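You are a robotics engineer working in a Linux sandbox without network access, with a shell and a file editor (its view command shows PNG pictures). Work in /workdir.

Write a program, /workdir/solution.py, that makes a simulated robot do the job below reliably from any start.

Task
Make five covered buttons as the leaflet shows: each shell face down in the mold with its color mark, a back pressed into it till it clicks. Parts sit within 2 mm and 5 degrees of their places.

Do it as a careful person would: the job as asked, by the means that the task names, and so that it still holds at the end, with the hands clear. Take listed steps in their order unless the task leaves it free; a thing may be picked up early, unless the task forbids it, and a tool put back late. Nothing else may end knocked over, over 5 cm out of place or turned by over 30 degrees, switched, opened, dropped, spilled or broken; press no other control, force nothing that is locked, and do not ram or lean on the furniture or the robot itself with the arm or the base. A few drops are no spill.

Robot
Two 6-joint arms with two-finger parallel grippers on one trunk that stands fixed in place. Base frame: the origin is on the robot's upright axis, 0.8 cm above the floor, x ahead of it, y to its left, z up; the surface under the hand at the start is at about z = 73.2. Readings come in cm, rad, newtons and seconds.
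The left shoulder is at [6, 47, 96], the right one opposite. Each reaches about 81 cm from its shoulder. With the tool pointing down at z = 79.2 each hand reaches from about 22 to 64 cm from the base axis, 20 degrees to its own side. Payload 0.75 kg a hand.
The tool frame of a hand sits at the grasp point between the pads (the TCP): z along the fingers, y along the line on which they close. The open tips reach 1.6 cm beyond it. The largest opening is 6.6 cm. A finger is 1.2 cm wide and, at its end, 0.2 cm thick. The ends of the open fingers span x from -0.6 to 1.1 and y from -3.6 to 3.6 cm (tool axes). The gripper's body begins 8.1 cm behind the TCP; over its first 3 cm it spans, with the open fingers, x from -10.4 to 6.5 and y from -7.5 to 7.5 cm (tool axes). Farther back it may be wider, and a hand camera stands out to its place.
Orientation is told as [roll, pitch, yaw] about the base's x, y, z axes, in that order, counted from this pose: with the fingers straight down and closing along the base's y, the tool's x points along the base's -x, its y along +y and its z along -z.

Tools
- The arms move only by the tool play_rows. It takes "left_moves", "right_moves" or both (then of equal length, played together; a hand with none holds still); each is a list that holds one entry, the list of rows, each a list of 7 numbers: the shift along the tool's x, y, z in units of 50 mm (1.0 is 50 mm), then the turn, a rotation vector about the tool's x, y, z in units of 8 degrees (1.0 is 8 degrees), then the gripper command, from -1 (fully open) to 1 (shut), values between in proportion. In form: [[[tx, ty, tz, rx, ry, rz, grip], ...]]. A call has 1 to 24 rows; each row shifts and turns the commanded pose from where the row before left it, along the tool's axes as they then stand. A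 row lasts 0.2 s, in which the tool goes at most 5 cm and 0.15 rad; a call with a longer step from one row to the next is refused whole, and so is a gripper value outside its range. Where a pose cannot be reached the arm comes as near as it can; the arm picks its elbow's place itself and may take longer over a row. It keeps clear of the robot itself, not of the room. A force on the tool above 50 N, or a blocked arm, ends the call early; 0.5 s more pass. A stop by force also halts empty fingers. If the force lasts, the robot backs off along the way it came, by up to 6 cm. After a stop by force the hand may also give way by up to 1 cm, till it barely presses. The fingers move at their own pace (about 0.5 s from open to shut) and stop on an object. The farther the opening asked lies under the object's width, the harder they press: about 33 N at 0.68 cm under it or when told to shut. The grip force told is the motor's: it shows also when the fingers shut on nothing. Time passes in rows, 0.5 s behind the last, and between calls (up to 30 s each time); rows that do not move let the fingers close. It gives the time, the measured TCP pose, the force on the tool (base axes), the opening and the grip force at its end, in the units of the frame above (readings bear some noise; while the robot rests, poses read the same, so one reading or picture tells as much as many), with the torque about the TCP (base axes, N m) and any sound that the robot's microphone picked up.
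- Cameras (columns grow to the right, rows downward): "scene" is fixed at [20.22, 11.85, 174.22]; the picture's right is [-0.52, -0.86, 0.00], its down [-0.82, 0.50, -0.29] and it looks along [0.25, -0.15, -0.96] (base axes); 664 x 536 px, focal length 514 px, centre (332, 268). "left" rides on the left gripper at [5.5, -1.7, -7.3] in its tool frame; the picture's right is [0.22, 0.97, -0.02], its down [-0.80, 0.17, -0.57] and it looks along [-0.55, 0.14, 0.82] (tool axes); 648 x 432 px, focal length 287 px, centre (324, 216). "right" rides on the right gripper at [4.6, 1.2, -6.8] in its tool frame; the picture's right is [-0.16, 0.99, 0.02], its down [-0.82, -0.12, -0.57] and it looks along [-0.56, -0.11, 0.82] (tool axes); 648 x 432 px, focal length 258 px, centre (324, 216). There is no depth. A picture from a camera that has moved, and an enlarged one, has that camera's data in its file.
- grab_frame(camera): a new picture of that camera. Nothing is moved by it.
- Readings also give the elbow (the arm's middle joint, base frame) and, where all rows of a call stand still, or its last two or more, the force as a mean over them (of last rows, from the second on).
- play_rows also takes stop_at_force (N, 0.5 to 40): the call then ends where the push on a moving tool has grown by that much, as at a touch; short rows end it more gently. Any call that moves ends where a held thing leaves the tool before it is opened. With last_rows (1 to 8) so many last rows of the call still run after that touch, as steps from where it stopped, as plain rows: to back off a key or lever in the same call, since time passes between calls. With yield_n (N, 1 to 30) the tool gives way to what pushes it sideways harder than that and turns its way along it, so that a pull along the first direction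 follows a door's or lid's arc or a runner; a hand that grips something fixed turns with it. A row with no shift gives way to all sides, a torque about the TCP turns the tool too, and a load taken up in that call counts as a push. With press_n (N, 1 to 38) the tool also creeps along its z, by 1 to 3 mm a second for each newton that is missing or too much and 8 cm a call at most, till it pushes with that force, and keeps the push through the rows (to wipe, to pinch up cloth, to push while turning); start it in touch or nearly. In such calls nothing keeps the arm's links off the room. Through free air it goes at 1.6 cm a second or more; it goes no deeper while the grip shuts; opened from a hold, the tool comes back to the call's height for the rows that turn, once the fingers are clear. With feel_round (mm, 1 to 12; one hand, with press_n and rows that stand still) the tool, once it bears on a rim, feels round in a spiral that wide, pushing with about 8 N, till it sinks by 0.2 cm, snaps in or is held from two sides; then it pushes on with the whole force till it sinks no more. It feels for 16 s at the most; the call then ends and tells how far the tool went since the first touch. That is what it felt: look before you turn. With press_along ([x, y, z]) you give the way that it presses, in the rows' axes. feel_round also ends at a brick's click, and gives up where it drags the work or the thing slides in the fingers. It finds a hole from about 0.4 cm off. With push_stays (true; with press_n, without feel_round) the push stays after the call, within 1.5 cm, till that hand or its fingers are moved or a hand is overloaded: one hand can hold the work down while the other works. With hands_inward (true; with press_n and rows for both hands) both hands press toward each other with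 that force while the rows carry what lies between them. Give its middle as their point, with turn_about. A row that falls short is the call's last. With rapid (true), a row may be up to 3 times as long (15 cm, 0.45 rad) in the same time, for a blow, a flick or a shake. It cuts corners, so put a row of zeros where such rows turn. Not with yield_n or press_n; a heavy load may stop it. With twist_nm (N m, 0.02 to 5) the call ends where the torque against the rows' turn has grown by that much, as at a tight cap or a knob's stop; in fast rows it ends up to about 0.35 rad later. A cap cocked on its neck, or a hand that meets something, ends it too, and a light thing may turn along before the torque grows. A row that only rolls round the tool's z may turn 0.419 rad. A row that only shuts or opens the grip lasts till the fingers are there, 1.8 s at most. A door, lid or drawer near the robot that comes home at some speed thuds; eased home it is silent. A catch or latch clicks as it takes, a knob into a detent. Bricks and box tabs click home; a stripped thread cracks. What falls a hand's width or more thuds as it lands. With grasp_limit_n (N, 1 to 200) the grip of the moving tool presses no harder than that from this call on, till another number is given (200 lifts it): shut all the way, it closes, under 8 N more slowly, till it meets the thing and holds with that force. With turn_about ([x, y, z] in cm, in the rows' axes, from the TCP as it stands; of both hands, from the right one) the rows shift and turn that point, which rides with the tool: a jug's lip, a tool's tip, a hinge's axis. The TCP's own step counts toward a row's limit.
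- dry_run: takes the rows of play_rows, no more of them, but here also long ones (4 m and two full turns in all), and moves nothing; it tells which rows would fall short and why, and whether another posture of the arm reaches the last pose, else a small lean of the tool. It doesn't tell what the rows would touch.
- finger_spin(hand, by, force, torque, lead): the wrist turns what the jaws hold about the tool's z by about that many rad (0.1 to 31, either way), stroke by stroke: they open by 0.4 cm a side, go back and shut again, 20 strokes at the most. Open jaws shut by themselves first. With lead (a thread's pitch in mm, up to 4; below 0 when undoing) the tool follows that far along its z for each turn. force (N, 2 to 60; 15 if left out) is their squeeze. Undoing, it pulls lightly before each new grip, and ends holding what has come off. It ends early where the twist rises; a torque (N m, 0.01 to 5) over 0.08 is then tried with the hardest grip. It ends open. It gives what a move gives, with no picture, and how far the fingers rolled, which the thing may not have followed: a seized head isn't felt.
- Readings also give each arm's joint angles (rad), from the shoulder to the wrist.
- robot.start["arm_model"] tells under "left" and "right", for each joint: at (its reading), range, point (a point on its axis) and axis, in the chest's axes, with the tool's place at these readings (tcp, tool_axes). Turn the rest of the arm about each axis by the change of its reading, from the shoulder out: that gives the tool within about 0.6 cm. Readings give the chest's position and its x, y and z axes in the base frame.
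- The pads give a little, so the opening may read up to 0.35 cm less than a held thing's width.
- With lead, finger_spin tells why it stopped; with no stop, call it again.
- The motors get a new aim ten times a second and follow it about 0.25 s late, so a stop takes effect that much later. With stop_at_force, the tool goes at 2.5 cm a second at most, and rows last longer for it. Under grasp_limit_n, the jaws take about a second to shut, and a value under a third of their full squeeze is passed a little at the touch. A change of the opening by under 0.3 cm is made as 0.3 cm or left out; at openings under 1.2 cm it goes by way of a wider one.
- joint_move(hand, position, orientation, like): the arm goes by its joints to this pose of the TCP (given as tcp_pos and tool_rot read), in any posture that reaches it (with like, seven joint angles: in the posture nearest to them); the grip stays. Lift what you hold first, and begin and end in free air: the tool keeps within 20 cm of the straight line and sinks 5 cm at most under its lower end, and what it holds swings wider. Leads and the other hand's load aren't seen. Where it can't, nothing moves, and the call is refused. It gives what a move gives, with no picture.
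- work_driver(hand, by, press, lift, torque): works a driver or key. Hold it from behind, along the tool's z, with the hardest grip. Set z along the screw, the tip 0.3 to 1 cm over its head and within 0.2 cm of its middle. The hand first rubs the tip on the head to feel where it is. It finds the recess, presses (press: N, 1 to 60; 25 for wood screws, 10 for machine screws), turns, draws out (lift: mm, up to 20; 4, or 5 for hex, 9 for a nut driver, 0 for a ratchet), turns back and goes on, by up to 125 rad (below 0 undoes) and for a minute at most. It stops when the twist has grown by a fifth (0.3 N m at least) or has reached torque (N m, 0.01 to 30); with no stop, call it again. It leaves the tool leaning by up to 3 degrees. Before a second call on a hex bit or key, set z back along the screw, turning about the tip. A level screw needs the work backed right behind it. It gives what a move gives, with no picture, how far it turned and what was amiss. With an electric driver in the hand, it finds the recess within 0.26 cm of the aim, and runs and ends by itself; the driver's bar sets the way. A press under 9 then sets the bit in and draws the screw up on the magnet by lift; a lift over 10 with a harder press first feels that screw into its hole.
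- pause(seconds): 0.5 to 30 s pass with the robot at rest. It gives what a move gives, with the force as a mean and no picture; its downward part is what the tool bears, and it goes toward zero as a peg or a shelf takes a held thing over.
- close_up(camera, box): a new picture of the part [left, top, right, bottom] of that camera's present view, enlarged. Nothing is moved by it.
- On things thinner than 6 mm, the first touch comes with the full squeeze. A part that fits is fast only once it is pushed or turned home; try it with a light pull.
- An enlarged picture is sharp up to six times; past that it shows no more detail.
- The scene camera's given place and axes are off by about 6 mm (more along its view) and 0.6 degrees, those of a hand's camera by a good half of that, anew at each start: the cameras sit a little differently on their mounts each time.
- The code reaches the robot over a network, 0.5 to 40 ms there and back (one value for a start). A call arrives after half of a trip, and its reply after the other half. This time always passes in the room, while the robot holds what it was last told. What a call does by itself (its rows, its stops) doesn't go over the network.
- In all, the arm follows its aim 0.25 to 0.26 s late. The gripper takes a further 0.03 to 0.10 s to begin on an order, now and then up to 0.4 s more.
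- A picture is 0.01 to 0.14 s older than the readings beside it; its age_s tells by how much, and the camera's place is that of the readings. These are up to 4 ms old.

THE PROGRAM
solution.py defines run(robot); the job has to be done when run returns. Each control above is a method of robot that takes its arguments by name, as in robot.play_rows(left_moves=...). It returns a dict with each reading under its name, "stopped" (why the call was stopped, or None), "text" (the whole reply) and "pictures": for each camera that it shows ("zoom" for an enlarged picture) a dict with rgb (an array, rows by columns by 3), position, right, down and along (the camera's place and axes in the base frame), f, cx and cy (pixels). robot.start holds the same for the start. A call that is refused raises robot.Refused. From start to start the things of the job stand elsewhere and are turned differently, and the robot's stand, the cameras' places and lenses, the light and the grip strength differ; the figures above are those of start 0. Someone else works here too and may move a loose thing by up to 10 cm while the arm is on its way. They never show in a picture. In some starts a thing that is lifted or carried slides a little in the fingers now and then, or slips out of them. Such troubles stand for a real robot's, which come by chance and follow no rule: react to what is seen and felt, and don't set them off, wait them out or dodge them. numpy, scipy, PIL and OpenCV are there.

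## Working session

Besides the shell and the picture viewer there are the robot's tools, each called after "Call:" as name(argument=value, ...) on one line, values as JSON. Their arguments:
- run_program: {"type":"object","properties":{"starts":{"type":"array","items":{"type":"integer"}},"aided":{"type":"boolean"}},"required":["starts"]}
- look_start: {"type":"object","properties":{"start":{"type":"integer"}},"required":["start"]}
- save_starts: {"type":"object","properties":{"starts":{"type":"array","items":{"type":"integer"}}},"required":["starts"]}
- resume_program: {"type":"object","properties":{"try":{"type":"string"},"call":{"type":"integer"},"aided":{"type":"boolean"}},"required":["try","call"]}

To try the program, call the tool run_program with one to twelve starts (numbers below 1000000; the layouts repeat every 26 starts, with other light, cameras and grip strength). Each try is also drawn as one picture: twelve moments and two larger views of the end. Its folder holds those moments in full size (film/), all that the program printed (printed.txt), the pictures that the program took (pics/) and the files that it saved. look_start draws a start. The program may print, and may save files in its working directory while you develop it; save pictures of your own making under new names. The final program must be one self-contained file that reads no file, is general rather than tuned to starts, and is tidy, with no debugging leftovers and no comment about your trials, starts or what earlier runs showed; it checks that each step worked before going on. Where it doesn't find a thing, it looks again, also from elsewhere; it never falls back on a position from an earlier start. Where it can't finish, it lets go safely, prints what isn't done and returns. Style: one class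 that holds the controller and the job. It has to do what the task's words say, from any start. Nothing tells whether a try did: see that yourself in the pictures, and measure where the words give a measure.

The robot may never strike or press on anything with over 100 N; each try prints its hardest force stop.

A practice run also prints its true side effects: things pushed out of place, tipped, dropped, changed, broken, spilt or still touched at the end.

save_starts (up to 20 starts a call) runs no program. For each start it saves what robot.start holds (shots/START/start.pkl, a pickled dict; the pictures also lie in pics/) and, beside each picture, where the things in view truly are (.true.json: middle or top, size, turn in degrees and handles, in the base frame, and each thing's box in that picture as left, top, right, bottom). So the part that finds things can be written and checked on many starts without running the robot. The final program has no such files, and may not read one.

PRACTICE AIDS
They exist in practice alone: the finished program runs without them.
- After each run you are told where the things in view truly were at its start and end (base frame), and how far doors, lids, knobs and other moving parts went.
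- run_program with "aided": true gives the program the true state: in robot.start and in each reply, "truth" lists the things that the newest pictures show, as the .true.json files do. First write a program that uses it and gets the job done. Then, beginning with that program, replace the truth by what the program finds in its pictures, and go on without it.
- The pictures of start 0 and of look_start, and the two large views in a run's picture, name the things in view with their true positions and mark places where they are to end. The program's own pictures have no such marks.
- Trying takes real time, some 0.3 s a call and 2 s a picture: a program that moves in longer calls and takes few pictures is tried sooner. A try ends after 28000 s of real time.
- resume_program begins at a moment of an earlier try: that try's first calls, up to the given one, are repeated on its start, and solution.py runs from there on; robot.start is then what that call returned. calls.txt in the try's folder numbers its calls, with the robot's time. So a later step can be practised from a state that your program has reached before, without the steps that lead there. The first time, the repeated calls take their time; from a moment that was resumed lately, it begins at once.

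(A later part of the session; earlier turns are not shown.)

```bash
cd /workdir && sed -n 520,1000p solution.py
```

```text
            return (np.bincount(piece, z.real) + 1j * np.bincount(piece, z.imag))[piece] / length

        rows, columns = np.nonzero(mat)
        spot = columns - view.centre[0] + 1j * (rows - view.centre[1]) + (offset * across)[ridge]
        arm = spot - piece_mean(spot)
        along = piece_mean(arm ** 2)
        rays = np.stack([spot.real, spot.imag, np.full(len(spot), view.f)], axis=1) / view.f
        angle = np.angle(along) / 2
        planes = unit(np.cross(rays, np.stack([np.cos(angle), np.sin(angle), 0 * angle], axis=1)))
        keep = (length >= 8) & (piece_mean(arm * arm.conj()).real - np.abs(along) < 0.3)
        keep &= unit(rays) @ view.pose[2, :3] < -0.2
        return rays[keep], planes[keep], np.minimum(length[keep], 40) / 40

    @staticmethod
    def register(view, lines, turn_doubt, height_doubt):
        """The camera's pose by the mat's lines, starting from view.pose; None if they do not tell it."""
        rays, planes, weight = lines
        if len(rays) < 200:
            return None
        T = view.pose
        for width in np.geomspace(max(2 * turn_doubt, 0.02), 0.01, 7):
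            normals = planes @ T[:3, :3].T
            axis = (np.abs(normals[:, 0]) < np.abs(normals[:, 1])).astype(int)
            run = np.eye(3)[1 - axis]
            slant = (normals * run).sum(axis=1)
            if turn_doubt > 0.012:
                T = nudged(T, np.r_[0, 0, 0, robust_step(np.cross(normals, run), slant, weight, width)])
        rays, axis, weight = (values[np.abs(slant) < 0.06] for values in (rays, axis, weight))
        if np.bincount(axis, minlength=2).min() < 60:
            return None
        across = np.eye(3)[axis]
        sight = rays @ T[:3, :3].T
        slope = (sight * across).sum(axis=1) / -sight[:, 2]
        heights = T[2, 3] + np.linspace(-1, 1, 301) * min(0.3 + 3 * height_doubt, 0.25 * T[2, 3])
        beats = np.stack([np.exp(2j * np.pi / CELL * np.outer(heights, slope[axis == a][::3])).sum(axis=1)
                          for a in (0, 1)], axis=1)
        best = np.abs(beats).sum(axis=1).argmax()
        phase = -np.angle(beats[best]) / (2 * np.pi) * CELL
        T = pose(np.r_[(phase - T[:2, 3] + CELL / 2) % CELL - CELL / 2, heights[best] - T[2, 3]]) @ T
        for width in (3, 2, 2, 1, 0.6, 0.6):
            sight = rays @ T[:3, :3].T
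            outward, foot = (sight * across).sum(axis=1), T[axis, 3]
            number = np.round((foot - outward / sight[:, 2] * T[2, 3]) / CELL)
            normals = across * T[2, 3] + np.outer(number * CELL - foot, UP)
            pixels = view.f / norm((normals @ T[:3, :3])[:, :2])
            miss = (normals * sight).sum(axis=1) * pixels
            J = np.hstack([np.outer(outward, UP) - across * sight[:, 2:], np.cross(sight, normals)])
            T = nudged(T, robust_step(J * pixels[:, None], miss, weight, width))
        good = np.abs(miss) < 0.7
        if good.mean() < 0.6 or min(len(set(number[good & (axis == a)])) for a in (0, 1)) < 3:
            return None
        return T

    def find_mat(self):
        """The pose of the robot's base on the mat, from whichever camera sees enough of its lines."""
        for name in ("scene", "left", "right"):
            view = self.as_view(self.robot.start["pictures"][name])
            told, lines = view.pose, self.mat_lines(view)
            normals = lines[1] @ told[:3, :3].T
            yaw = np.angle(np.sum(lines[2] * np.exp(4j * np.arctan2(normals[:, 1], normals[:, 0])))) / 4
            for turn in (0, .01, -.01, .02, -.02):
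                view.pose = raised(spin(turn - yaw) @ told, -MAT_HEIGHT)
                found = self.register(view, lines, 0.01 if name == "scene" else 0.08, 1.3)
                if found is not None:
                    base = spin(yaw_of(found @ inverse(told)))
                    return pose(np.r_[(found - base @ told)[:2, 3], -MAT_HEIGHT]) @ base
        raise Mishap("the cutting mat is not in view")

    def calibrate(self, arm, view):
        """Registers a hand picture to the mat and updates the arm's error from it (Kalman filter)."""
        q = self.joints(arm, view.pose @ inverse(arm.mount))
        travel = min(norm(q - arm.seen_at), 1.0) + 0.01
        doubt = arm.doubt + travel * np.diag([.002] * 6 + [.06] * 3 + [0] * 6) ** 2
        before = arm.error

        def camera(error):
            arm.error = error
            return self.true_forward(arm, q)[0] @ arm.eye

        def linearised(error):
            others = [camera(error + 1e-4 * e) for e in np.eye(15)]
            T = camera(error)
            return T, np.array([gap(T, other) for other in others]).T / 1e-4

        view.pose, H = linearised(before)
        noise = np.diag([.01] * 3 + [.0006] * 3) ** 2
        expected = H @ doubt @ H.T + 6 * noise
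        spread = np.sqrt(np.diag(expected))
        found = self.register(view, self.mat_lines(view), spread[3:].max(), spread[2])
        if found is None:
            return
        cells = [pose((x, y, 0)) @ found for x, y in product((-CELL, 0, CELL), repeat=2)]
        misses = np.array([gap(view.pose, T) for T in cells])
        surprise = np.sqrt((misses @ inverse(expected) * misses).sum(axis=1))
        if surprise.min() > BELIEVABLE:
            return
        if np.sum(surprise < BELIEVABLE) > 1:       # it could be over any of several cells: count them anew from here
            doubt[6:8, 6:8] += (4 * CELL) ** 2 * np.eye(2)
        found = cells[surprise.argmin()]
        for _ in range(3):
            T, H = linearised(arm.error)
            gain = doubt @ H.T @ inverse(H @ doubt @ H.T + noise)
            arm.error = before + gain @ (gap(T, found) + H @ (arm.error - before))
        arm.doubt, arm.seen_at, view.pose, view.registered = doubt - gain @ H @ doubt, q, found, True

    def centre_base(self):
        """Puts the base where both arms have found their stand to be."""
        shift = np.mean([arm.error[6:8] for arm in self.arms], axis=0)
        self.base = pose((*shift, 0)) @ self.base
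        for arm in self.arms:
            arm.error[6:8] -= shift

    def look(self, arm):
        """A picture from the hand's camera, with its true pose."""
        view = self.as_view(self.robot.grab_frame(camera=arm.name)["pictures"][arm.name])
        self.calibrate(arm, view)
        self.mask_fingers(arm, view)
        return view

    def zoom(self, arm, wide, centre, radius):
        """An enlarged picture of a ball about the centre; the arm still stands as for the wide picture."""
        size = np.array(wide.rgb.shape[1::-1])
        outline = project(wide, centre + radius * unit(np.array(list(product((-1.0, 0, 1), repeat=3)))))
        span = np.round(size * np.clip((np.ptp(outline, axis=0) / size).max(), 1 / 6, 0.8)).astype(int)
        corner = np.clip(project(wide, centre) - span / 2, 0, size - span).astype(int)
        reply = self.robot.close_up(camera=arm.name, box=np.r_[corner, corner + span].tolist())
        view = self.as_view(reply["pictures"]["zoom"])
        view.pose = self.true_forward(arm, self.joints(arm, view.pose @ inverse(arm.mount)))[0] @ arm.eye
        self.mask_fingers(arm, view)
        return view

    @staticmethod
    def top_view(view, size=700, grain=0.1):
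        """The picture as a camera in the same place would take it that looks straight down."""
        top = Record(pose=pose(view.pose[:3, 3]) @ DOWN, f=view.pose[2, 3] / grain, centre=0, fields={})
        top.centre = size / 2 - project(top, apply(view.pose, 15 * UP) * (1, 1, 0))
        lens, old_lens = (np.array([[v.f, 0, v.centre[0]], [0, v.f, v.centre[1]], [0, 0, 1]]) for v in (top, view))
        warp = lens @ top.pose[:3, :3].T @ view.pose[:3, :3] @ inverse(old_lens)
        top.rgb = cv2.warpPerspective(view.rgb, warp, (size, size), None, cv2.INTER_CUBIC, cv2.BORDER_REPLICATE)
        top.seen = cv2.warpPerspective(1 - view.hidden, warp, (size, size)).astype(np.float32)
        return top

    # ------------------------------------------------------------------ shapes in pictures

    @staticmethod
    def hide(view, solid):
        cv2.fillConvexPoly(view.hidden, cv2.convexHull(project(view, solid).astype(np.int32)), 1)

    def mask_fingers(self, arm, view):
        view.hidden = np.zeros(view.rgb.shape[:2], np.uint8)
        for side in (-1, 1):
            knuckle = list(product((-3, 1.5), side * (self.width(arm) / 2 + np.array([0.7, 4.2])), (-5.8, -8)))
            for solid in (finger_corners(side, self.width(arm), 6.5).reshape(-1, 3), knuckle):
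                self.hide(view, apply(view.pose @ inverse(arm.eye), solid))
        view.hidden = cv2.dilate(view.hidden, np.ones((7, 7)))

    def mask_load(self, arm, view):
        if arm.load:
            part, T = arm.load.part, self.hand(arm) @ inverse(arm.load.held)
            self.hide(view, apply(T, np.vstack([ring(part.radius + 0.1, z)[:, 0] for z in (0, -part.foot)])))
        return view

    @staticmethod
    def slopes(rgb, blur):
        """The picture's two gradients, in units of the least step that counts as an edge."""
        light = cv2.GaussianBlur(rgb.astype(np.float32), (0, 0), blur)
        level = cv2.blur(cv2.dilate(light, np.ones((7, 7))), (3, 3))
        level = 0.7 * level + 0.3 * level.mean(axis=2, keepdims=True) + 15
        gx, gy = (cv2.Sobel(light, -1, *order) / 8 / level for order in ((1, 0), (0, 1)))
        least = 0.006 + 2 * float(np.percentile(norm(gx[::5, ::5]), 35))
        return gx / least, gy / least

    @staticmethod
    def outline(view, shape, T, framed=True):
        """The visible edge samples of a shape at pose T: their points, pixels and normals in the picture."""
        points, runs, faces = placed(shape, T).transpose(1, 0, 2)
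        pixels = project(view, points)
        normals = unit(project(view, points + 0.01 * runs) - pixels)[:, ::-1] * (1, -1)
        seen = (faces * unit(view.pose[:3, 3] - points)).sum(axis=1) > 0.1
        if framed:
            seen &= np.all((pixels > 2) & (pixels < np.array(view.rgb.shape[1::-1]) - 3), axis=1)
            if view.hidden is not None:
                seen[seen] = view.hidden[tuple(pixels[seen, ::-1].astype(int).T)] == 0
        return shape[seen, 0], pixels[seen], normals[seen]

    def matches(self, view, shape, T, grain):
        """Slides the shape's outline at pose T over the picture: the best level shifts of T, with scores."""
        shrink = min(1, round(norm(T[:3, 3] - view.pose[:3, 3]) / view.f / grain, 1) + 0.05)
        if shrink not in view.fields:
            gx, gy = self.slopes(cv2.resize(view.rgb, None, fx=shrink, fy=shrink, interpolation=cv2.INTER_AREA), 0.8)
            field = ((gx + 1j * gy) ** 2).sum(axis=2)
            view.fields[shrink] = field / (np.abs(field) + 4)
        field = view.fields[shrink]
        _, pixels, normals = self.outline(view, shape, T, framed=False)
        cells = np.round((pixels - project(view, T[:3, 3])) * shrink).astype(int)
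        half = np.abs(cells).max(initial=1)
        kernel = np.zeros((2 * half + 1,) * 2, np.complex64)
        np.add.at(kernel, tuple(half + cells.T[::-1]), (normals @ (1, 1j)) ** 2 / len(cells))
        score = sum(cv2.filter2D(part(field).copy(), -1, part(kernel).copy(), borderType=cv2.BORDER_CONSTANT)
                    for part in (np.real, np.imag))
        peaks = np.argwhere(score == ndimage.maximum_filter(score, 7))
        peaks = peaks[np.argsort(-score[tuple(peaks.T)])[:12]]
        pixels = (peaks[:, ::-1] + 0.5) / shrink - 0.5
        rays = np.c_[pixels - view.centre, np.full(len(peaks), view.f)] @ view.pose[:3, :3].T
        eye = view.pose[:3, 3] - T[:3, 3]
        return [(pose(eye - ray * eye[2] / ray[2]) @ T, score[tuple(peak)]) for ray, peak in zip(rays, peaks)]

    def edge_table(self, view, shape, T, spread, span):
        """For each visible edge sample: its motion in pixels by each spread of the pose, and for each
        pixel within the span across it, the place and strength of the nearest edge in the picture."""
        points, pixels, normals = self.outline(view, shape, T)
        if not len(points):
            return np.zeros((0, 6)), *np.zeros((2, 0, 2 * span + 1))
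        if view.slopes is None:
            view.slopes = self.slopes(view.rgb, 1.0)
        motion = [((project(view, apply(T @ pose(step[:3], step[3:]), points)) - pixels) * normals).sum(axis=1)
                  for step in 1e-3 * np.diag(spread)]
        offsets = np.arange(-span, span + 1)
        across = (pixels[:, None] + offsets[:, None] * normals[:, None]).astype(np.float32)
        gx, gy = (cv2.remap(slope, across, None, cv2.INTER_LINEAR) for slope in view.slopes)
        nx, ny = normals.T[..., None, None]
        step = norm(gx * nx + gy * ny)
        clean = np.maximum(step - 2 * norm(gx * ny - gy * nx), 0)
        before, after = np.roll(step, 1, axis=1), np.roll(step, -1, axis=1)
        peak = (step > before) & (step > after) & (clean > 0.5)
        place = offsets + peak * (after - before) / np.maximum(4 * step - 2 * before - 2 * after, 1e-6)
        strength = peak * clean ** 2 / (clean ** 2 + 1)
        peak[:, 0], strength[:, [0, -1]] = True, 0
        nearest = tuple(ndimage.distance_transform_edt(~peak, (1e4, 1), False, True))
        return 1e3 * np.array(motion).T, place[nearest], strength[nearest]

    def fit(self, views, shape, T, spread, reach=8):
        """Fits a shape to pictures from pose T, which may be off by the spread (shifts and turns in its
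        own axes) and by reach pixels. Gives the pose, and the share of its edges that are there."""
        spread, moved, share = np.array(spread, float), np.zeros(6), 0.0
        for reach, starts in ((reach, 60), (reach / 3 + 1, 30), (1, 1)):
            span = int(3 * reach + 5)
            J, place, strength = map(np.vstack, zip(*(self.edge_table(v, shape, T, spread, span) for v in views)))
            if len(J) < 30:
                return T, 0.0
            squares, rows = (J[:, :, None] * J[:, None]).reshape(-1, 36), np.arange(len(J))
            scatter = np.linalg.cholesky(inverse(np.eye(6) + J.T @ J / len(J) / reach ** 2))
            x = self.random.normal(size=(starts, 6)) @ scatter.T * np.linspace(0, 1.2, starts)[:, None] ** 0.5
            for width in np.r_[np.geomspace(1 + reach / 2, 1.2, 9), 1.2, 1.2]:
                shift = x @ J.T
                cells = np.clip(np.round(shift).astype(int) + span, 0, 2 * span)
                miss = place[rows, cells] - shift
                weight = strength[rows, cells] / (1 + (miss / width) ** 4)
                pull = (weight * miss) @ J / (2 * width) ** 2 - x - moved
                normal = (weight @ squares).reshape(-1, 6, 6) / (2 * width) ** 2 + np.eye(6)
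                x = x + np.linalg.solve(normal, pull[..., None])[..., 0]
            best = np.argmax(weight.mean(axis=1) - 0.004 * norm(x + moved) ** 2)
            step, moved, share = x[best] * spread, moved + x[best], weight[best].mean()
            T = T @ pose(step[:3], step[3:])
        return T, share

    def evidence(self, view, part, T):
        """How well both the rings and the finer detail of a part show at pose T, from 0 to 1."""
        shares = []
        for shape, fewest in ((part.body, 70), (part.detail, 14)):
            _, place, strength = self.edge_table(view, shape, T, np.ones(6), 5)
            shares.append(np.sum(strength[:, 5] / (1 + (place[:, 5] / 1.5) ** 4)) / max(len(place), fewest))
        return np.sqrt(np.prod(shares))

    def recognise(self, view, part, T, within, doubt, leans, turns):
        """Finds a part within so many cm of pose T, leaning from it by one of the leans and turned by one
        of the turns. Gives its pose and the evidence for it."""
        toward = view.pose[:3, 3] - T[:3, 3]
        facing = [T] + [T @ lean for lean in leans[1:] if (T @ lean)[:3, 2] @ unit(toward) > 0.4]
        guesses = [match for start in facing
                   for match in [m for m in self.matches(view, part.rings, start, 0.05) if apart(m[0], T) < within][:3]]
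        guesses = [guess for guess, score in sorted(guesses, key=lambda match: -match[1])[:6] if score > 0.3]
        spread = [doubt] * 3 + [0.12 if len(leans) > 1 else 0.03] * 2 + [turns[1] if len(turns) > 1 else 0.02]
        reach, fits = 1 + 0.06 * view.f / norm(toward), []
        for guess in guesses + [T]:
            found, _ = best_of(self.fit([view], part.shape, guess @ spin(turn), spread, reach)
                               for turn in np.resize(turns, max(3, len(turns))))
            fits.append((found, self.evidence(view, part, found)))
            if fits[-1][1] > SURE + 0.15:
                break
        found, share = best_of(fits)
        if part.overturned and part.kind == "shell" and found[2, 3] < 2 * part.foot:
            found = along_sight(view, found, part.foot)     # a dome's outline hardly tells its distance
        return found, share

    def calibrate_fingers(self, arm, views):
        """Finds where the camera sits against the fingertips, from pictures of the open hand."""
        views = [Record(**{**vars(view), "pose": arm.eye, "hidden": None}) for view in views]
        shape, spread = fingers_shape(self.width(arm)), [.4] * 3 + [.004] * 3
        tips, _ = best_of(self.fit(views[:-1], shape, np.eye(4), spread, 10) for _ in range(4))
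        tips, share = self.fit(views, shape, tips, spread, 2)
        arm.eye = inverse(tips) @ arm.eye
        return share

    # ------------------------------------------------------------------ finding the things

    def make_part(self, kind, size, overturned=False):
        """The model of a shell or a back. That of an overturned one has its z axis out of the plain face."""
        r = SHELL_RADIUS[size] - 0.3 * (kind == "back")
        if overturned:
            rings = body = detail = ring(r, 0, count=96) if kind == "shell" else underside_rings(r)
            turns, foot, top = [0], DOME_FOOT if kind == "shell" else DISC_HEIGHT, 0
        elif kind == "shell":
            body, detail = shell_rings(r), pleats_shape(r)
            rings = np.vstack([body, ring(0.62 * r, -SHELL_DEPTH)])
            turns, foot, top = np.arange(3) * 2 * np.pi / 39, SHELL_HEIGHT, 0
        else:
            rings, body, detail = back_rings(r), back_rings(r), shank_shape()
            turns, foot, top = np.arange(10) * np.pi / 10, DISC_HEIGHT, SHANK[2]
        rings, body, detail = (placed(shape, scale=self.scale) for shape in (rings, body, detail))
        return Record(kind=kind, size=size, name=f"{size} {kind}", pose=None, colour=None, turns=turns,
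                      overturned=overturned, by_rim=overturned or kind == "shell",
                      rings=rings, body=body, detail=detail, shape=np.vstack([body, detail]),
                      radius=r * self.scale, foot=foot * self.scale, top=top * self.scale)

    def mold_pose(self, mold):
        return self.block @ pose((0, mold.along * self.scale, 0))

    def seat(self, mold, kind):
        """Where a shell or a back ends up."""
        height = SHELL_HEIGHT - MOLD_DEPTH - (kind == "back") * (SHELL_DEPTH - DISC_HEIGHT)
        return raised(self.mold_pose(mold), height * self.scale)

    def mold_shape(self, mold):
        """The edges of a mold with what it now holds."""
        radius, content = SHELL_RADIUS[mold.size], mold.back or mold.shell
        inside = placed(mold_inside(radius), scale=self.scale)
        if content:
            inside = placed(content.body, inverse(self.mold_pose(mold)) @ self.seat(mold, content.kind))
        return np.vstack([placed(mold_outside(radius), scale=self.scale), inside])

    def block_shape(self, origin=0):
        return np.vstack([placed(self.mold_shape(mold), pose((0, (mold.along - origin) * self.scale, 0)))
                          for mold in self.molds])

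    def fit_block(self, views, T, doubt):
        T = pose((*T[:2, 3], MOLD_TOP * self.scale)) @ spin(yaw_of(T))
        reach = doubt * views[-1].f / (views[-1].pose[2, 3] + 3)
        return self.fit(views, self.block_shape(), T, [doubt, doubt, doubt, 1e-4, 1e-4, doubt / 10], reach)

    def spot_block(self, view, scales):
        """The row of rings in a picture that is most like the molds: its pose and scale, or None."""
        top, rings = self.top_view(view), []
        for (size, radius), scale in product(SHELL_RADIUS.items(), scales):
            below = pose((*view.pose[:2, 3], MOLD_TOP * scale))
            matches = self.matches(top, ring((radius + MOLD_WALL) * scale, 0), below, 0.1)
            rings += [(size, T[:3, 3], score) for T, score in matches[:6] if score > 0.4]
        rows, own = [(None, 1.3)], [[(at, score) for size, at, score in rings if size == m.size] for m in self.molds]
        for (a, mine), (b, others) in combinations(zip(self.molds, own), 2):
            for (first, _), (second, _) in product(mine, others):
                left = (first - second) / (a.along - b.along)
                if min(scales) - 0.04 < norm(left) < max(scales) + 0.04 and left @ self.base[:3, 1] > 0:
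                    middle = first - a.along * left
                    score = sum(max([score - norm(at - middle - mold.along * left) ** 2 for at, score in seen] + [0])
                                for mold, seen in zip(self.molds, own))
                    rows.append(((pose(middle) @ spin(np.arctan2(-left[0], left[1])), norm(left)), score))
        return best_of(rows)[0]

    def track_block(self, arm, mold=None):
        """Renews the block's pose from the hand's camera, finest about a mold. Gives the picture, or None."""
        view = self.mask_load(arm, self.look(arm))
        T, share = self.fit_block([view], self.block, 0.25)
        if share < SURE:
            row = self.spot_block(view, [self.scale])
            T, share = best_of([(T, share), self.fit_block([view], row[0] if row else T, 0.4)])
        if mold and share > 0.5 * SURE:
            close = self.mask_load(arm, self.zoom(arm, view, apply(T, (0, mold.along * self.scale, 0)), 4.5))
            T, share = self.fit_block([view, close], T, 0.08)[0], max(share, self.fit_block([close], T, 0.08)[1])
        if share < 0.7 * SURE:
            return None
        self.block = T
        return view

    def survey(self, arms, near):
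        """Takes the cameras from one viewpoint over the table to the next, the nearest to a pose first."""
        nearest = min(arms, key=lambda arm: apart(self.base @ pose(arm.points[1]), near))
        places = [(nearest, pose(near[:3, 3]) @ spin(yaw_of(self.home)))]
        places += [(arm, self.home @ pose((x, arm.side * y, 0)) @ spin(arm.side * np.radians(yaw)))
                   for arm in arms for x, y, yaw in VIEWPOINTS]
        for arm, place in sorted(places, key=lambda entry: apart(entry[1], near)):
            arm.opening = OPEN
            if self.face(arm, place @ pose((-4, 0, 1.5 - place[2, 3])), 26):
                yield arm

    def face(self, arm, place, distance):
        """Takes the hand's camera to where it shows a place clear of the fingers. False if it cannot."""
        sight = DOWN @ pose(-apply(arm.eye @ pose(turn=(arm.half_view - 0.2, 0, 0)), distance * UP))
        hands = np.array([place @ spin(yaw) @ pose(turn=(0, -pitch, 0)) @ sight
                          for yaw, pitch in product(np.linspace(-1.4, 1.4, 15), np.linspace(-0.2, 0.7, 10))])
        cost = self.strain(arm, hands) + 8 * hands[:, 2, 2] - 4 * hands[:, :3, 1] @ place[:3, 1]
        if cost.min() < np.inf:
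            self.travel(arm, hands[cost.argmin()])
        return cost.min() < np.inf

    def find_block(self):
        """Looks for the block and measures it with both cameras, which also makes the arms count the
        mat's cells alike."""
        self.home = self.base @ pose((50, 0, MAT_HEIGHT + MOLD_TOP))
        for arm in self.survey(self.arms, self.home @ pose((0, 3, 0))):
            row = self.spot_block(self.look(arm), [0.93, 1.0, 1.07])
            if row is None:
                continue
            self.block, self.scale = row
            other = self.other(arm)
            theirs, own = self.measure_block(other), self.measure_block(arm)
            if theirs is None or own is None:
                continue
            if apart(own, self.block) < 1 and abs(theirs[2, 3] / own[2, 3] - 1) < 0.01:
                other.error[6:8] += CELL * np.round(gap(theirs, own)[:2] / CELL)
                self.block, self.home, self.scale = own, own, (theirs[2, 3] + own[2, 3]) / 2 / MOLD_TOP
                return
        raise Mishap("the mold block is not to be found")

    def measure_block(self, arm):
        """Looks at the arm's half of the block, for the things' scale and the marks. Gives its pose, or None."""
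        middle = (-1.5, arm.side * MOLDS[0][1] / 2, 0)
        self.face(arm, self.block @ pose(middle), 23)
        view = self.look(arm)
        T = (self.spot_block(view, [self.scale]) or [self.block])[0]
        close, eye = self.zoom(arm, view, apply(T, middle), 7), view.pose[:3, 3]
        for views, doubt in (([view], 0.5), ([view], 0.3), ([view, close], 0.2), ([view, close], 0.1)):
            T, share = best_of(self.fit_block(views, T, doubt) for _ in range(3))
            growth = eye[2] / (eye[2] - T[2, 3] + MOLD_TOP * self.scale)
            T, self.scale = pose((growth - 1) * (T[:3, 3] - eye)) @ T, self.scale * growth
        for mold in self.molds:
            if mold.along * arm.side >= 0:
                mold.mark = self.colour(view, apply(T, ring(0.3, 0)[:, 0] + (MARK + (0, mold.along, 0)) * self.scale))
        return T if share > 0.8 * SURE else None

    def refind_block(self):
        """Looks for the block with a free hand after it has been moved."""
        for arm in self.survey([arm for arm in self.arms if not arm.load], self.block):
            if self.track_block(arm):
                return
        raise Mishap("the mold block is not to be found")

    @staticmethod
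    def shades(view, points):
        """The logarithms of the red, green and blue at these points."""
        pixels = project(view, points)[None].astype(np.float32)
        return np.log(cv2.remap(view.rgb, pixels, None, cv2.INTER_LINEAR, borderMode=cv2.BORDER_REPLICATE)[0] + 10.0)

    def colour(self, view, points):
        """The hue at these points, as a unit vector."""
        shade = np.median(self.shades(view, points), axis=0)
        return unit(shade - shade.mean())

    def suits(self, part, mold, kind):
        """Whether a part belongs in a mold by its size and, for a shell, by the colour of the mark."""
        if part.kind != kind or part.size != mold.size:
            return False
        alike = [other for other in self.molds if other.size == mold.size]
        return kind == "back" or mold is max(alike, key=lambda other: other.mark @ part.colour)

    def missing(self, kind):
        """The sizes of the shells or backs that are still needed and whose place is not known."""
        needed = Counter(mold.size for mold in self.molds if not getattr(mold, kind))
        return list(needed - Counter(part.size for part in self.loose if part.kind == kind))

    def blobs(self, view):
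        """A top view that is bright where something small stands out from plain ground."""
        top = self.top_view(view, 350, 0.2)
        odd = np.abs(np.log((top.rgb + 15.0) / (cv2.medianBlur(top.rgb, 45) + 15.0))).max(axis=2)
        solid = np.minimum(cv2.blur(odd, (2, 2)) / 0.2, 1) * top.seen
        for operation, width in ((cv2.MORPH_CLOSE, 5), (cv2.MORPH_OPEN, 7)):
            solid = cv2.morphologyEx(solid, operation, cv2.getStructuringElement(cv2.MORPH_ELLIPSE, (width, width)))
        around = cv2.GaussianBlur(solid, (0, 0), 20) / (cv2.GaussianBlur(top.seen, (0, 0), 20) + 0.01)
        return cv2.resize(cv2.GaussianBlur(solid, (0, 0), 3) - around + 0.1, None, fx=2, fy=2)

    def guesses(self, view, kind):
        """Where a picture may show missing shells or backs, the likeliest first."""
        top, blobs, found = self.top_view(view), self.blobs(view), []
        below = pose((*view.pose[:2, 3], 2.3 if kind == "shell" else 1.0))
        leans = [lean for lean in LEANS if lean[1, 2] < 1e-6 and not 0 < tilt_of(lean) < 0.4]
        for part, lean in product([self.make_part(kind, size) for size in self.missing(kind)], leans):
            for T, score in self.matches(top, part.rings, below @ lean, 0.1):
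                cell = tuple(project(top, T[:3, 3])[::-1].astype(int))
                on_block = self.disturbed and self.over_block(along_sight(view, T, MOLD_TOP))
                score = (score - 0.1) * (0.55 * top.seen[cell] if on_block else blobs[cell])
                where_lost = self.last_seen is not None and apart(T, self.last_seen) < 6
                if score > 0.18 - 0.06 * where_lost:
```

```bash
cd /workdir && sed -n 1000,1320p solution.py
```

```text
                if score > 0.18 - 0.06 * where_lost:
                    found.append((pose(T[:3, 3]), score + 0.12 * where_lost))
        return [T for T, _ in sorted(found, key=lambda guess: -guess[1])]

    def scan(self, arm, kind):
        """Adds the missing shells or backs that the hand's camera shows to the loose parts."""
        view, tried = self.look(arm), []
        for T in self.guesses(view, kind):
            if len(tried) > 7 or not self.missing(kind):
                break
            known = [(part.pose, part.radius) for part in self.loose] + [(place, 1.8) for place in tried]
            known += [(self.mold_pose(mold), 2) for mold in self.molds if getattr(mold, kind) or not self.disturbed]
            if all(apart(along_sight(view, T, place[2, 3]), place) > radius for place, radius in known):
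                tried.append(T)
                self.identify(self.zoom(arm, view, T[:3, 3], 3.2), kind, T)

    def over_block(self, T):
        return np.all(np.abs(apply(inverse(self.block), T[:3, 3]) / self.scale - BLOCK_MIDDLE)[:2] < BLOCK_HALF)

    def identify(self, view, kind, T):
        """Adds the missing part that shows about pose T, if there is one, to the loose parts."""
        ways = [(False, LEANS[:1], SURE + 0.12), (False, LEANS, SURE)]
        if self.over_block(along_sight(view, T, MOLD_TOP)):
            T = along_sight(view, T, 3.3 if kind == "shell" else 2.8)
        elif self.disturbed:
            ways.append((True, LEANS if kind == "back" else LEANS[:1], SURE + 0.1))
        for overturned, leans, needed in ways:
            fits = []
            for size in self.missing(kind):
                part = self.make_part(kind, size, overturned)
                part.pose, share = self.recognise(view, part, T, 1.5, 1.0, leans, part.turns)
                fits.append((part, share))
            part, share = best_of(fits)
            if share > needed:
                part.colour = self.colour(view, apply(part.pose, ring(part.radius - 0.2, -0.05)[:, 0]))
                real = not self.is_drawing(view, part) and (not overturned or self.has_plain_face(view, part))
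                if real and all(apart(other.pose, part.pose) > 1.5 for other in self.loose):
                    self.loose.append(part)
                return

    def has_plain_face(self, view, part):
        """Whether a supposed overturned part shows plain cloth of a wanted colour, or bare metal."""
        face = np.vstack([ring(share * part.radius, 0)[:, 0] for share in (0.2, 0.4, 0.7)])
        shades = self.shades(view, apply(part.pose, face))
        mottle, tinted = shades.std(axis=0).max(), np.ptp(shades.mean(axis=0)) > 0.22
        if part.kind == "back":
            return mottle < 0.06 and not tinted
        wanted = [mold.mark for mold in self.molds if mold.size == part.size and not mold.shell]
        return mottle < 0.15 and tinted and any(mark @ part.colour > 0.85 for mark in wanted)

    def is_drawing(self, view, part):
        """Whether a supposed part is a picture on the leaflet: behind the block, amid thin dark lines."""
        light = cv2.GaussianBlur(view.rgb.mean(axis=2), (0, 0), 1) + 15
        ink = cv2.morphologyEx(light, cv2.MORPH_CLOSE, np.ones((7, 7))) > 1.3 * light
        radii = norm(np.dstack(np.indices(ink.shape)[::-1]) - project(view, part.pose[:3, 3]))
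        radii *= norm(part.pose[:3, 3] - view.pose[:3, 3]) / (view.f * part.radius)
        return (inverse(self.home) @ part.pose)[0, 3] > 12 and ink[(radii > 1.2) & (radii < 3)].mean() > 0.007

    def sight(self, arm, part, within):
        """The true pose of a part that is expected at its pose, or None."""
        T = part.pose
        view = self.zoom(arm, self.look(arm), T[:3, 3], part.radius + 0.4 + within / 2)
        found, share = self.recognise(view, part, T, within, within / 3, LEANS[:1], part.turns)
        if share < SURE + 0.15:
            leaning = self.recognise(view, part, pose(T[:3, 3]), within, within / 3, LEANS, part.turns)
            found, share = leaning if leaning[1] > share + 0.05 else (found, share)
        expected = norm(gap(found, T)[:3]) < 0.3 and found[:3, 2] @ T[:3, 2] > 0.997
        return self.turned_alike(part, found) if share > SURE - 0.12 * expected else None

    def stays(self, arm, shape, T):
        """False if a new picture tells that a shape is no longer at pose T."""
        found, share = self.fit([self.mask_load(arm, self.look(arm))], shape, T, [0.1] * 3 + [0.005] * 3, 2)
        return not 0 < share < 0.6 * SURE and apart(found, T) < 0.2

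    @staticmethod
    def turned_alike(part, found):
        """Of the poses in which a part looks as found, the one that is turned most like its last pose."""
        turn = yaw_of(inverse(found) @ part.pose)
        return found @ spin(turn if part.by_rim else np.pi * round(turn / np.pi))

    # ------------------------------------------------------------------ planning

    def grasps(self, part):
        """Ways to hold a part: the hand's pose in the part's frame before and after the fingers have shut
        on it, the width held, and a cost. A back turns to suit fingers that come askew."""
        found = []
        for pitch, shallow in product(np.radians(np.arange(-90, 91, 5)), (0, 1)):
            lean, dip = leaning(pitch), 0.5 * abs(np.sin(pitch))
            if part.overturned:     # the farther the hand can then swing the other way, the better
                cost = 60 * max(1.3 - abs(pitch - 0.1), 0) + 60 * shallow
            elif -0.65 < pitch < 0.9:
                cost = ((pitch - 0.1) / 0.5) ** 2 + 3 * shallow + 20 * max(pitch - 0.62, 0) * part.by_rim
            else:
                continue
            if part.by_rim:
                held = pose((0.55 * np.sin(pitch), 0, dip - 0.5 * self.scale + 0.2 * shallow)) @ lean
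                found += [(turn @ held, turn @ held, 2 * part.radius, cost) for turn in SPINS]
                continue
            by_sides = product((0, 2), (-0.5, -0.25, 0, 0.25, 0.5), (-0.25, 0, 0.25))
            for quarter, skew, roll in [(1, 0, 0), (3, 0, 0), *by_sides]:
                tips = spin(quarter * np.pi / 2) @ pose((0.3 * np.sin(pitch), 0, 0.25 + 0.8 * dip + 0.25 * shallow))
                found.append((tips @ spin(skew) @ pose(turn=(roll, 0, 0)) @ lean, tips @ lean,
                              SHANK[1 - quarter % 2] * self.scale,
                              cost + 1 + 12 * abs(skew) + 30 * abs(roll) + END_GRIP * (quarter % 2)))
        return [np.array(column) for column in zip(*found)]

    def strain(self, arm, hands, margin=0.04):
        """How awkward each hand pose is for the arm; infinite where it is out of reach."""
        q, room = self.postures(arm, hands)
        above = self.postures(arm, raised(hands, 5))[1]
        front = (inverse(self.base) @ hands)[..., 0, :]
        trunk = (front[..., :3] @ HAND_POINTS.T - TRUNK_FRONT).min(axis=-1) + front[..., 3]
        cost = (np.maximum(0.3 - room, 0) / 0.15) ** 2 + (np.maximum(4 - trunk, 0) / 1.3) ** 2
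        cost += (q[..., 3] / 1.5) ** 2 + (q[..., 5] / 3) ** 2
        cost += sum(BALKED * np.exp(-(norm(q - posture) / 0.4) ** 2) for posture in arm.balked)
        return np.where((room > margin) & (above > margin - 0.04) & (trunk > 30 * margin - 1.7), cost, np.inf)

    def obstacles(self, but=None):
        """Upright boxes with round corners, as pose of the top's middle, half sides and corner radius."""
        found = [(self.block @ pose(BLOCK_MIDDLE * self.scale), BLOCK_HALF * self.scale, 0)]
        parts = [(part, part.pose) for part in self.loose if part is not but]
        for mold in self.molds:
            found.append((self.mold_pose(mold), 0, (SHELL_RADIUS[mold.size] + MOLD_WALL) * self.scale))
            parts += [(part, self.seat(mold, part.kind)) for part in (mold.shell, mold.back) if part]
        for part, T in parts:
            found += [(raised(pose(T[:3, 3]), part.radius * np.sin(tilt_of(T))), 0, part.radius),
                      (pose(apply(T, UP * part.top)), 0, 0.7)]
        return found

    def crowding(self, arm, hands, widths, but):
        """A cost for each hand pose that comes near the things or the table; infinite where it touches them."""
        fingers = [finger_corners(side, 0, length)[1, 1] for side in (-1, 1) for length in (0, 1, 2, 3.5)]
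        points = np.vstack(fingers + [GRIPPER_BODY, arm.eye[:3, 3] + (1.5, 0, 0.5)])
        spread = np.outer(np.sign(points[:, 1]) * (points[:, 2] > -5), (0, 0.5, 0))
        margin = np.where(points[:, 2] > -5, 0, 1.3)
        points = points + spread * (widths + 0.8)[:, None, None]
        points = points @ hands[:, :3, :3].transpose(0, 2, 1) + hands[:, None, :3, 3]
        clear = points[..., 2]
        for T, half, radius in self.obstacles(but):
            clear = np.minimum(clear, np.maximum(beside(points, T, half, radius) - 0.1, points[..., 2] - T[2, 3]))
        clear = (clear - margin).min(axis=1)
        return np.where(clear > 0, (np.maximum(0.4 - clear, 0) / 0.25) ** 2, np.inf)

    def costs(self, arm, hands, widths, but=None, margin=0.04):
        """Strain and crowding together, for any array of hand poses."""
        cost = self.strain(arm, hands, margin)
        fair = np.isfinite(cost)
        cost[fair] += self.crowding(arm, hands[fair], np.broadcast_to(widths, cost.shape)[fair], but)
        return cost

    def plan(self, part, T, goal):
        """The best arm and grasp to take a part from pose T to one of a goal's poses."""
        best = Record(cost=np.inf, rest=None)
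        before, after, widths, cost = self.grasps(part)
        holds = np.unique(after, axis=0, return_inverse=True)[1].ravel()
        for arm in self.arms:
            take = cost + self.costs(arm, T @ before, widths, part)
            ranked = np.argsort(take)
            few = ranked[np.sort(np.unique(holds[ranked], return_index=True)[1])[:400]]   # the best way to each hold
            releases = raised(goal.poses, 0.2)[:, None] @ after[few]
            total = take[few] + goal.costs[:, None] + self.costs(arm, releases, widths[few], part, goal.margin)
            choice = few[total.min(axis=0).argmin()]
            if total.min() < best.cost:
                best = Record(cost=total.min(), arm=arm, before=before[choice], after=after[choice],
                              width=widths[choice], rest=None)
        return best

    def seat_goal(self, mold, kind):
        """A part's poses in its seat. A shank is to run along the block, as on the leaflet, if at all possible."""
        askew = np.abs(SPINS[:, 0, 0]) * (kind == "back")
        costs = ASKEW * (askew > 0.01) * (self.mishaps < 5) + 5 * askew
        reserve = 0.04 if kind == "shell" else 0.08 if self.mishaps else 0.055      # the joints need room to press
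        return Record(poses=self.seat(mold, kind) @ SPINS, costs=costs, margin=reserve)

    def rest_goal(self, part, mold, spot):
        """A part's poses at a spot on the mat, with the cost of going on from there to its seat."""
        poses, onward = raised(spot, part.foot) @ SPINS[::2], self.seat_goal(mold, part.kind)
        costs = [self.plan(part, T, onward).cost for T in poses[:1 if part.kind == "shell" else len(poses) // 2]]
        return Record(poses=poses, costs=np.resize(np.minimum(costs, 3 * ASKEW), len(poses)), margin=0.04)

    def spots(self, part):
        """Free spots on the mat between the boards, those first that both arms reach best."""
        found, obstacles, grid = [], self.obstacles(part), product(range(31, 58, 2), range(-12, 13, 3))
        for x, y in sorted(grid, key=lambda at: np.hypot(at[0], 50 + abs(at[1]))):
            spot = pose(apply(self.base, (x, y, MAT_HEIGHT)))
            ahead, aside, _ = apply(inverse(self.home), spot[:3, 3])
            clear = all(beside(spot[:3, 3], *obstacle) > part.radius + 3 for obstacle in obstacles)
            if clear and (ahead < -13 or abs(aside) < 10) and all(apart(spot, T) > 5 for T in found + self.bad_spots):
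                found.append(spot)
        return found[:4]

    def route(self, part, mold):
        """A plan for a part's next move: to its seat, or to a spot from which the other hand or grasp gets there."""
        in_place = Record(poses=part.pose[None], costs=np.zeros(1), margin=0.04)
        best = self.plan(part, part.pose, in_place if part.overturned else self.seat_goal(mold, part.kind))
        for spot in self.spots(part):
            if not part.overturned and best.cost > (ASKEW if best.rest else 2 * DETOUR):
                rest = self.rest_goal(part, mold, spot)
                plan = self.plan(part, part.pose, rest)
                plan.cost, plan.rest = plan.cost + DETOUR, rest
                best = min(best, plan, key=lambda way: way.cost)
        if best.cost == np.inf:
            self.lose(part)
            raise Mishap(f"a {part.name} seems to lie out of reach")
        return best

    def release_pose(self, arm, goal):
        """The best hand pose that brings the held part to a goal."""
        load = arm.load
        twist = spin(yaw_of(load.held @ inverse(load.planned)))
        upright = pose(load.held[:3, 3], turn_of(twist @ load.planned))
        grasps = np.array([spin(turn) @ held for held in (load.held, upright) for turn in (0, -0.035, 0.035)])
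        hands = goal.poses[:, None] @ grasps
        cost = self.costs(arm, raised(hands, 0.45), load.width, load.part, goal.margin - 0.03) + goal.costs[:, None]
        cost += [2 * norm(gap(grasp, load.held)[3:] / 0.035) ** 2 for grasp in grasps]
        if not cost.min() < load.worst:
            raise Mishap(f"a {load.part.name} cannot be put down as it is held")
        return hands.reshape(-1, 4, 4)[cost.argmin()]

    def lookout(self, arm, hand, part):
        """A pose above this hand pose from which the camera has the whole part in view."""
        back = unit((hand @ arm.eye)[:3, 1] * (-1, -1, 0))
        above = raised(hand, 3.2 + 3 * abs(hand[2, 1]))
        for _ in range(14):
            _, down, along = apply(inverse(above @ arm.eye), part.pose[:3, 3] + (part.radius + 0.8) * back)
            if np.arctan2(-down, along) < arm.half_view or self.strain(arm, pose(back / 2) @ above, 0) == np.inf:
                break
            above = pose(back / 2) @ above
        while self.crowding(arm, raised(above, -1.2)[None], np.array([OPEN]), part)[0] == np.inf:
            above = raised(above, 0.5)
        return above

    # ------------------------------------------------------------------ handling

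    def station(self, arm, x, y, z, yaw=0, pitch=0):
        """A hand pose on the arm's own side of the table."""
        place = self.base @ pose((x, arm.side * y, MAT_HEIGHT + z))
        return place @ spin(arm.side * np.radians(yaw)) @ leaning(np.radians(pitch))

    def park(self, arm):
        if not arm.parked:
            self.cross(arm, self.station(arm, *PARK, CLEAR_HEIGHT + 1 if arm.load else 14, -45))
            arm.parked = True

    def cross(self, arm, hand, near=1.5):
        """Takes the hand to a pose; unless that is near, up clear of the things, across and down."""
        now = self.hand(arm)
        if apart(now, hand) > near or norm(gap(now, hand)[3:]) > 0.3:
            for height in (CLEAR_HEIGHT, CLEAR_HEIGHT + 3):
                begin, end = (raised(T, max(0, height - T[2, 3])) for T in (now, hand))
                if self.level_way(arm, begin, end) is not None:
                    break
            if begin[2, 3] > now[2, 3] + 0.4:
                self.move(arm, begin, rest=0)
            if end[2, 3] > hand[2, 3]:
                self.move(arm, end, rest=0)
        self.move(arm, hand)

    def travel(self, arm, hand):
        """Gets the other arm out of the way and takes the hand to a pose."""
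        self.park(self.other(arm))
        arm.parked = False
        self.cross(arm, hand)

    def calibrate_hand(self, arm):
        """Learns an arm's errors from a few looks at the mat, which have to agree, and where its fingertips are."""
        for needed in (4, 4, 3):
            views = []
            for where in CALIBRATION_STATIONS:
                self.travel(arm, self.station(arm, *where))
                views.append(self.look(arm))
                if sum(view.registered for view in views) >= needed:
                    close = self.zoom(arm, views[-1], self.hand(arm)[:3, 3], 4)
                    if self.calibrate_fingers(arm, views + [close]) > SURE:
                        return
            arm.error, arm.doubt = np.zeros(15), ARM_DOUBT
        raise Mishap(f"the {arm.name} camera does not show the mat and its fingers")

    def unlist(self, part):
        self.loose = [other for other in self.loose if other is not part]

    def lose(self, part):
        """Marks a part as one to be looked for."""
        self.unlist(part)
        self.disturbed, self.last_seen = True, part.pose

    def watch(self, arm, hand, part):
        """Renews the pose of a part, from above a hand pose or else face on."""
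        arm.opening, found = OPEN, None
        if not part.overturned:
            self.travel(arm, self.lookout(arm, hand, part))
            found = self.sight(arm, part, 1.5)
        for lean in np.outer((1, 0.5), np.cross(UP, part.pose[:3, 2])):
            if found is None and self.face(arm, pose(part.pose[:3, 3], lean) @ spin(self.random.uniform(-1, 1)), 18):
                found = self.sight(arm, part, 3)
        if found is None:
            self.lose(part)
            raise Mishap(f"a {part.name} is not where it was")
        part.pose = found if tilt_of(found) > 0.06 else pose(found[:3, 3]) @ spin(yaw_of(found))

    def take(self, part, mold):
        """Picks up a part that is meant for a mold. Gives the plan by which it is held."""
        plan = self.route(part, mold)
        for count in range(6):
            arm, expected = plan.arm, part.pose
            self.watch(arm, part.pose @ plan.before, part)
            change, hand = gap(expected, part.pose), part.pose @ plan.before
            if norm(change[:3]) > 1 or norm(change[3:]) > 0.25 or self.strain(arm, hand, 0.02) == np.inf:
                plan = self.route(part, mold)
                continue
            self.hover(arm, hand, plan.width)
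            if self.stays(arm, part.body, part.pose) or count > 1:
                break
        else:
            raise Mishap(f"a {part.name} does not show clearly")
        if self.reach_down(arm, hand):
            offset = apply(inverse(hand), self.hand(arm)[:3, 3]) * (1, 0, 1)
            self.grip(arm, 0, 3)
            if abs(self.width(arm) + 0.1 - plan.width) < 0.22:
                arm.load = Record(part=part, planned=plan.after, held=plan.after @ pose(offset), width=plan.width,
                                  worst=np.inf if plan.rest else plan.cost + ASKEW / 2)
```

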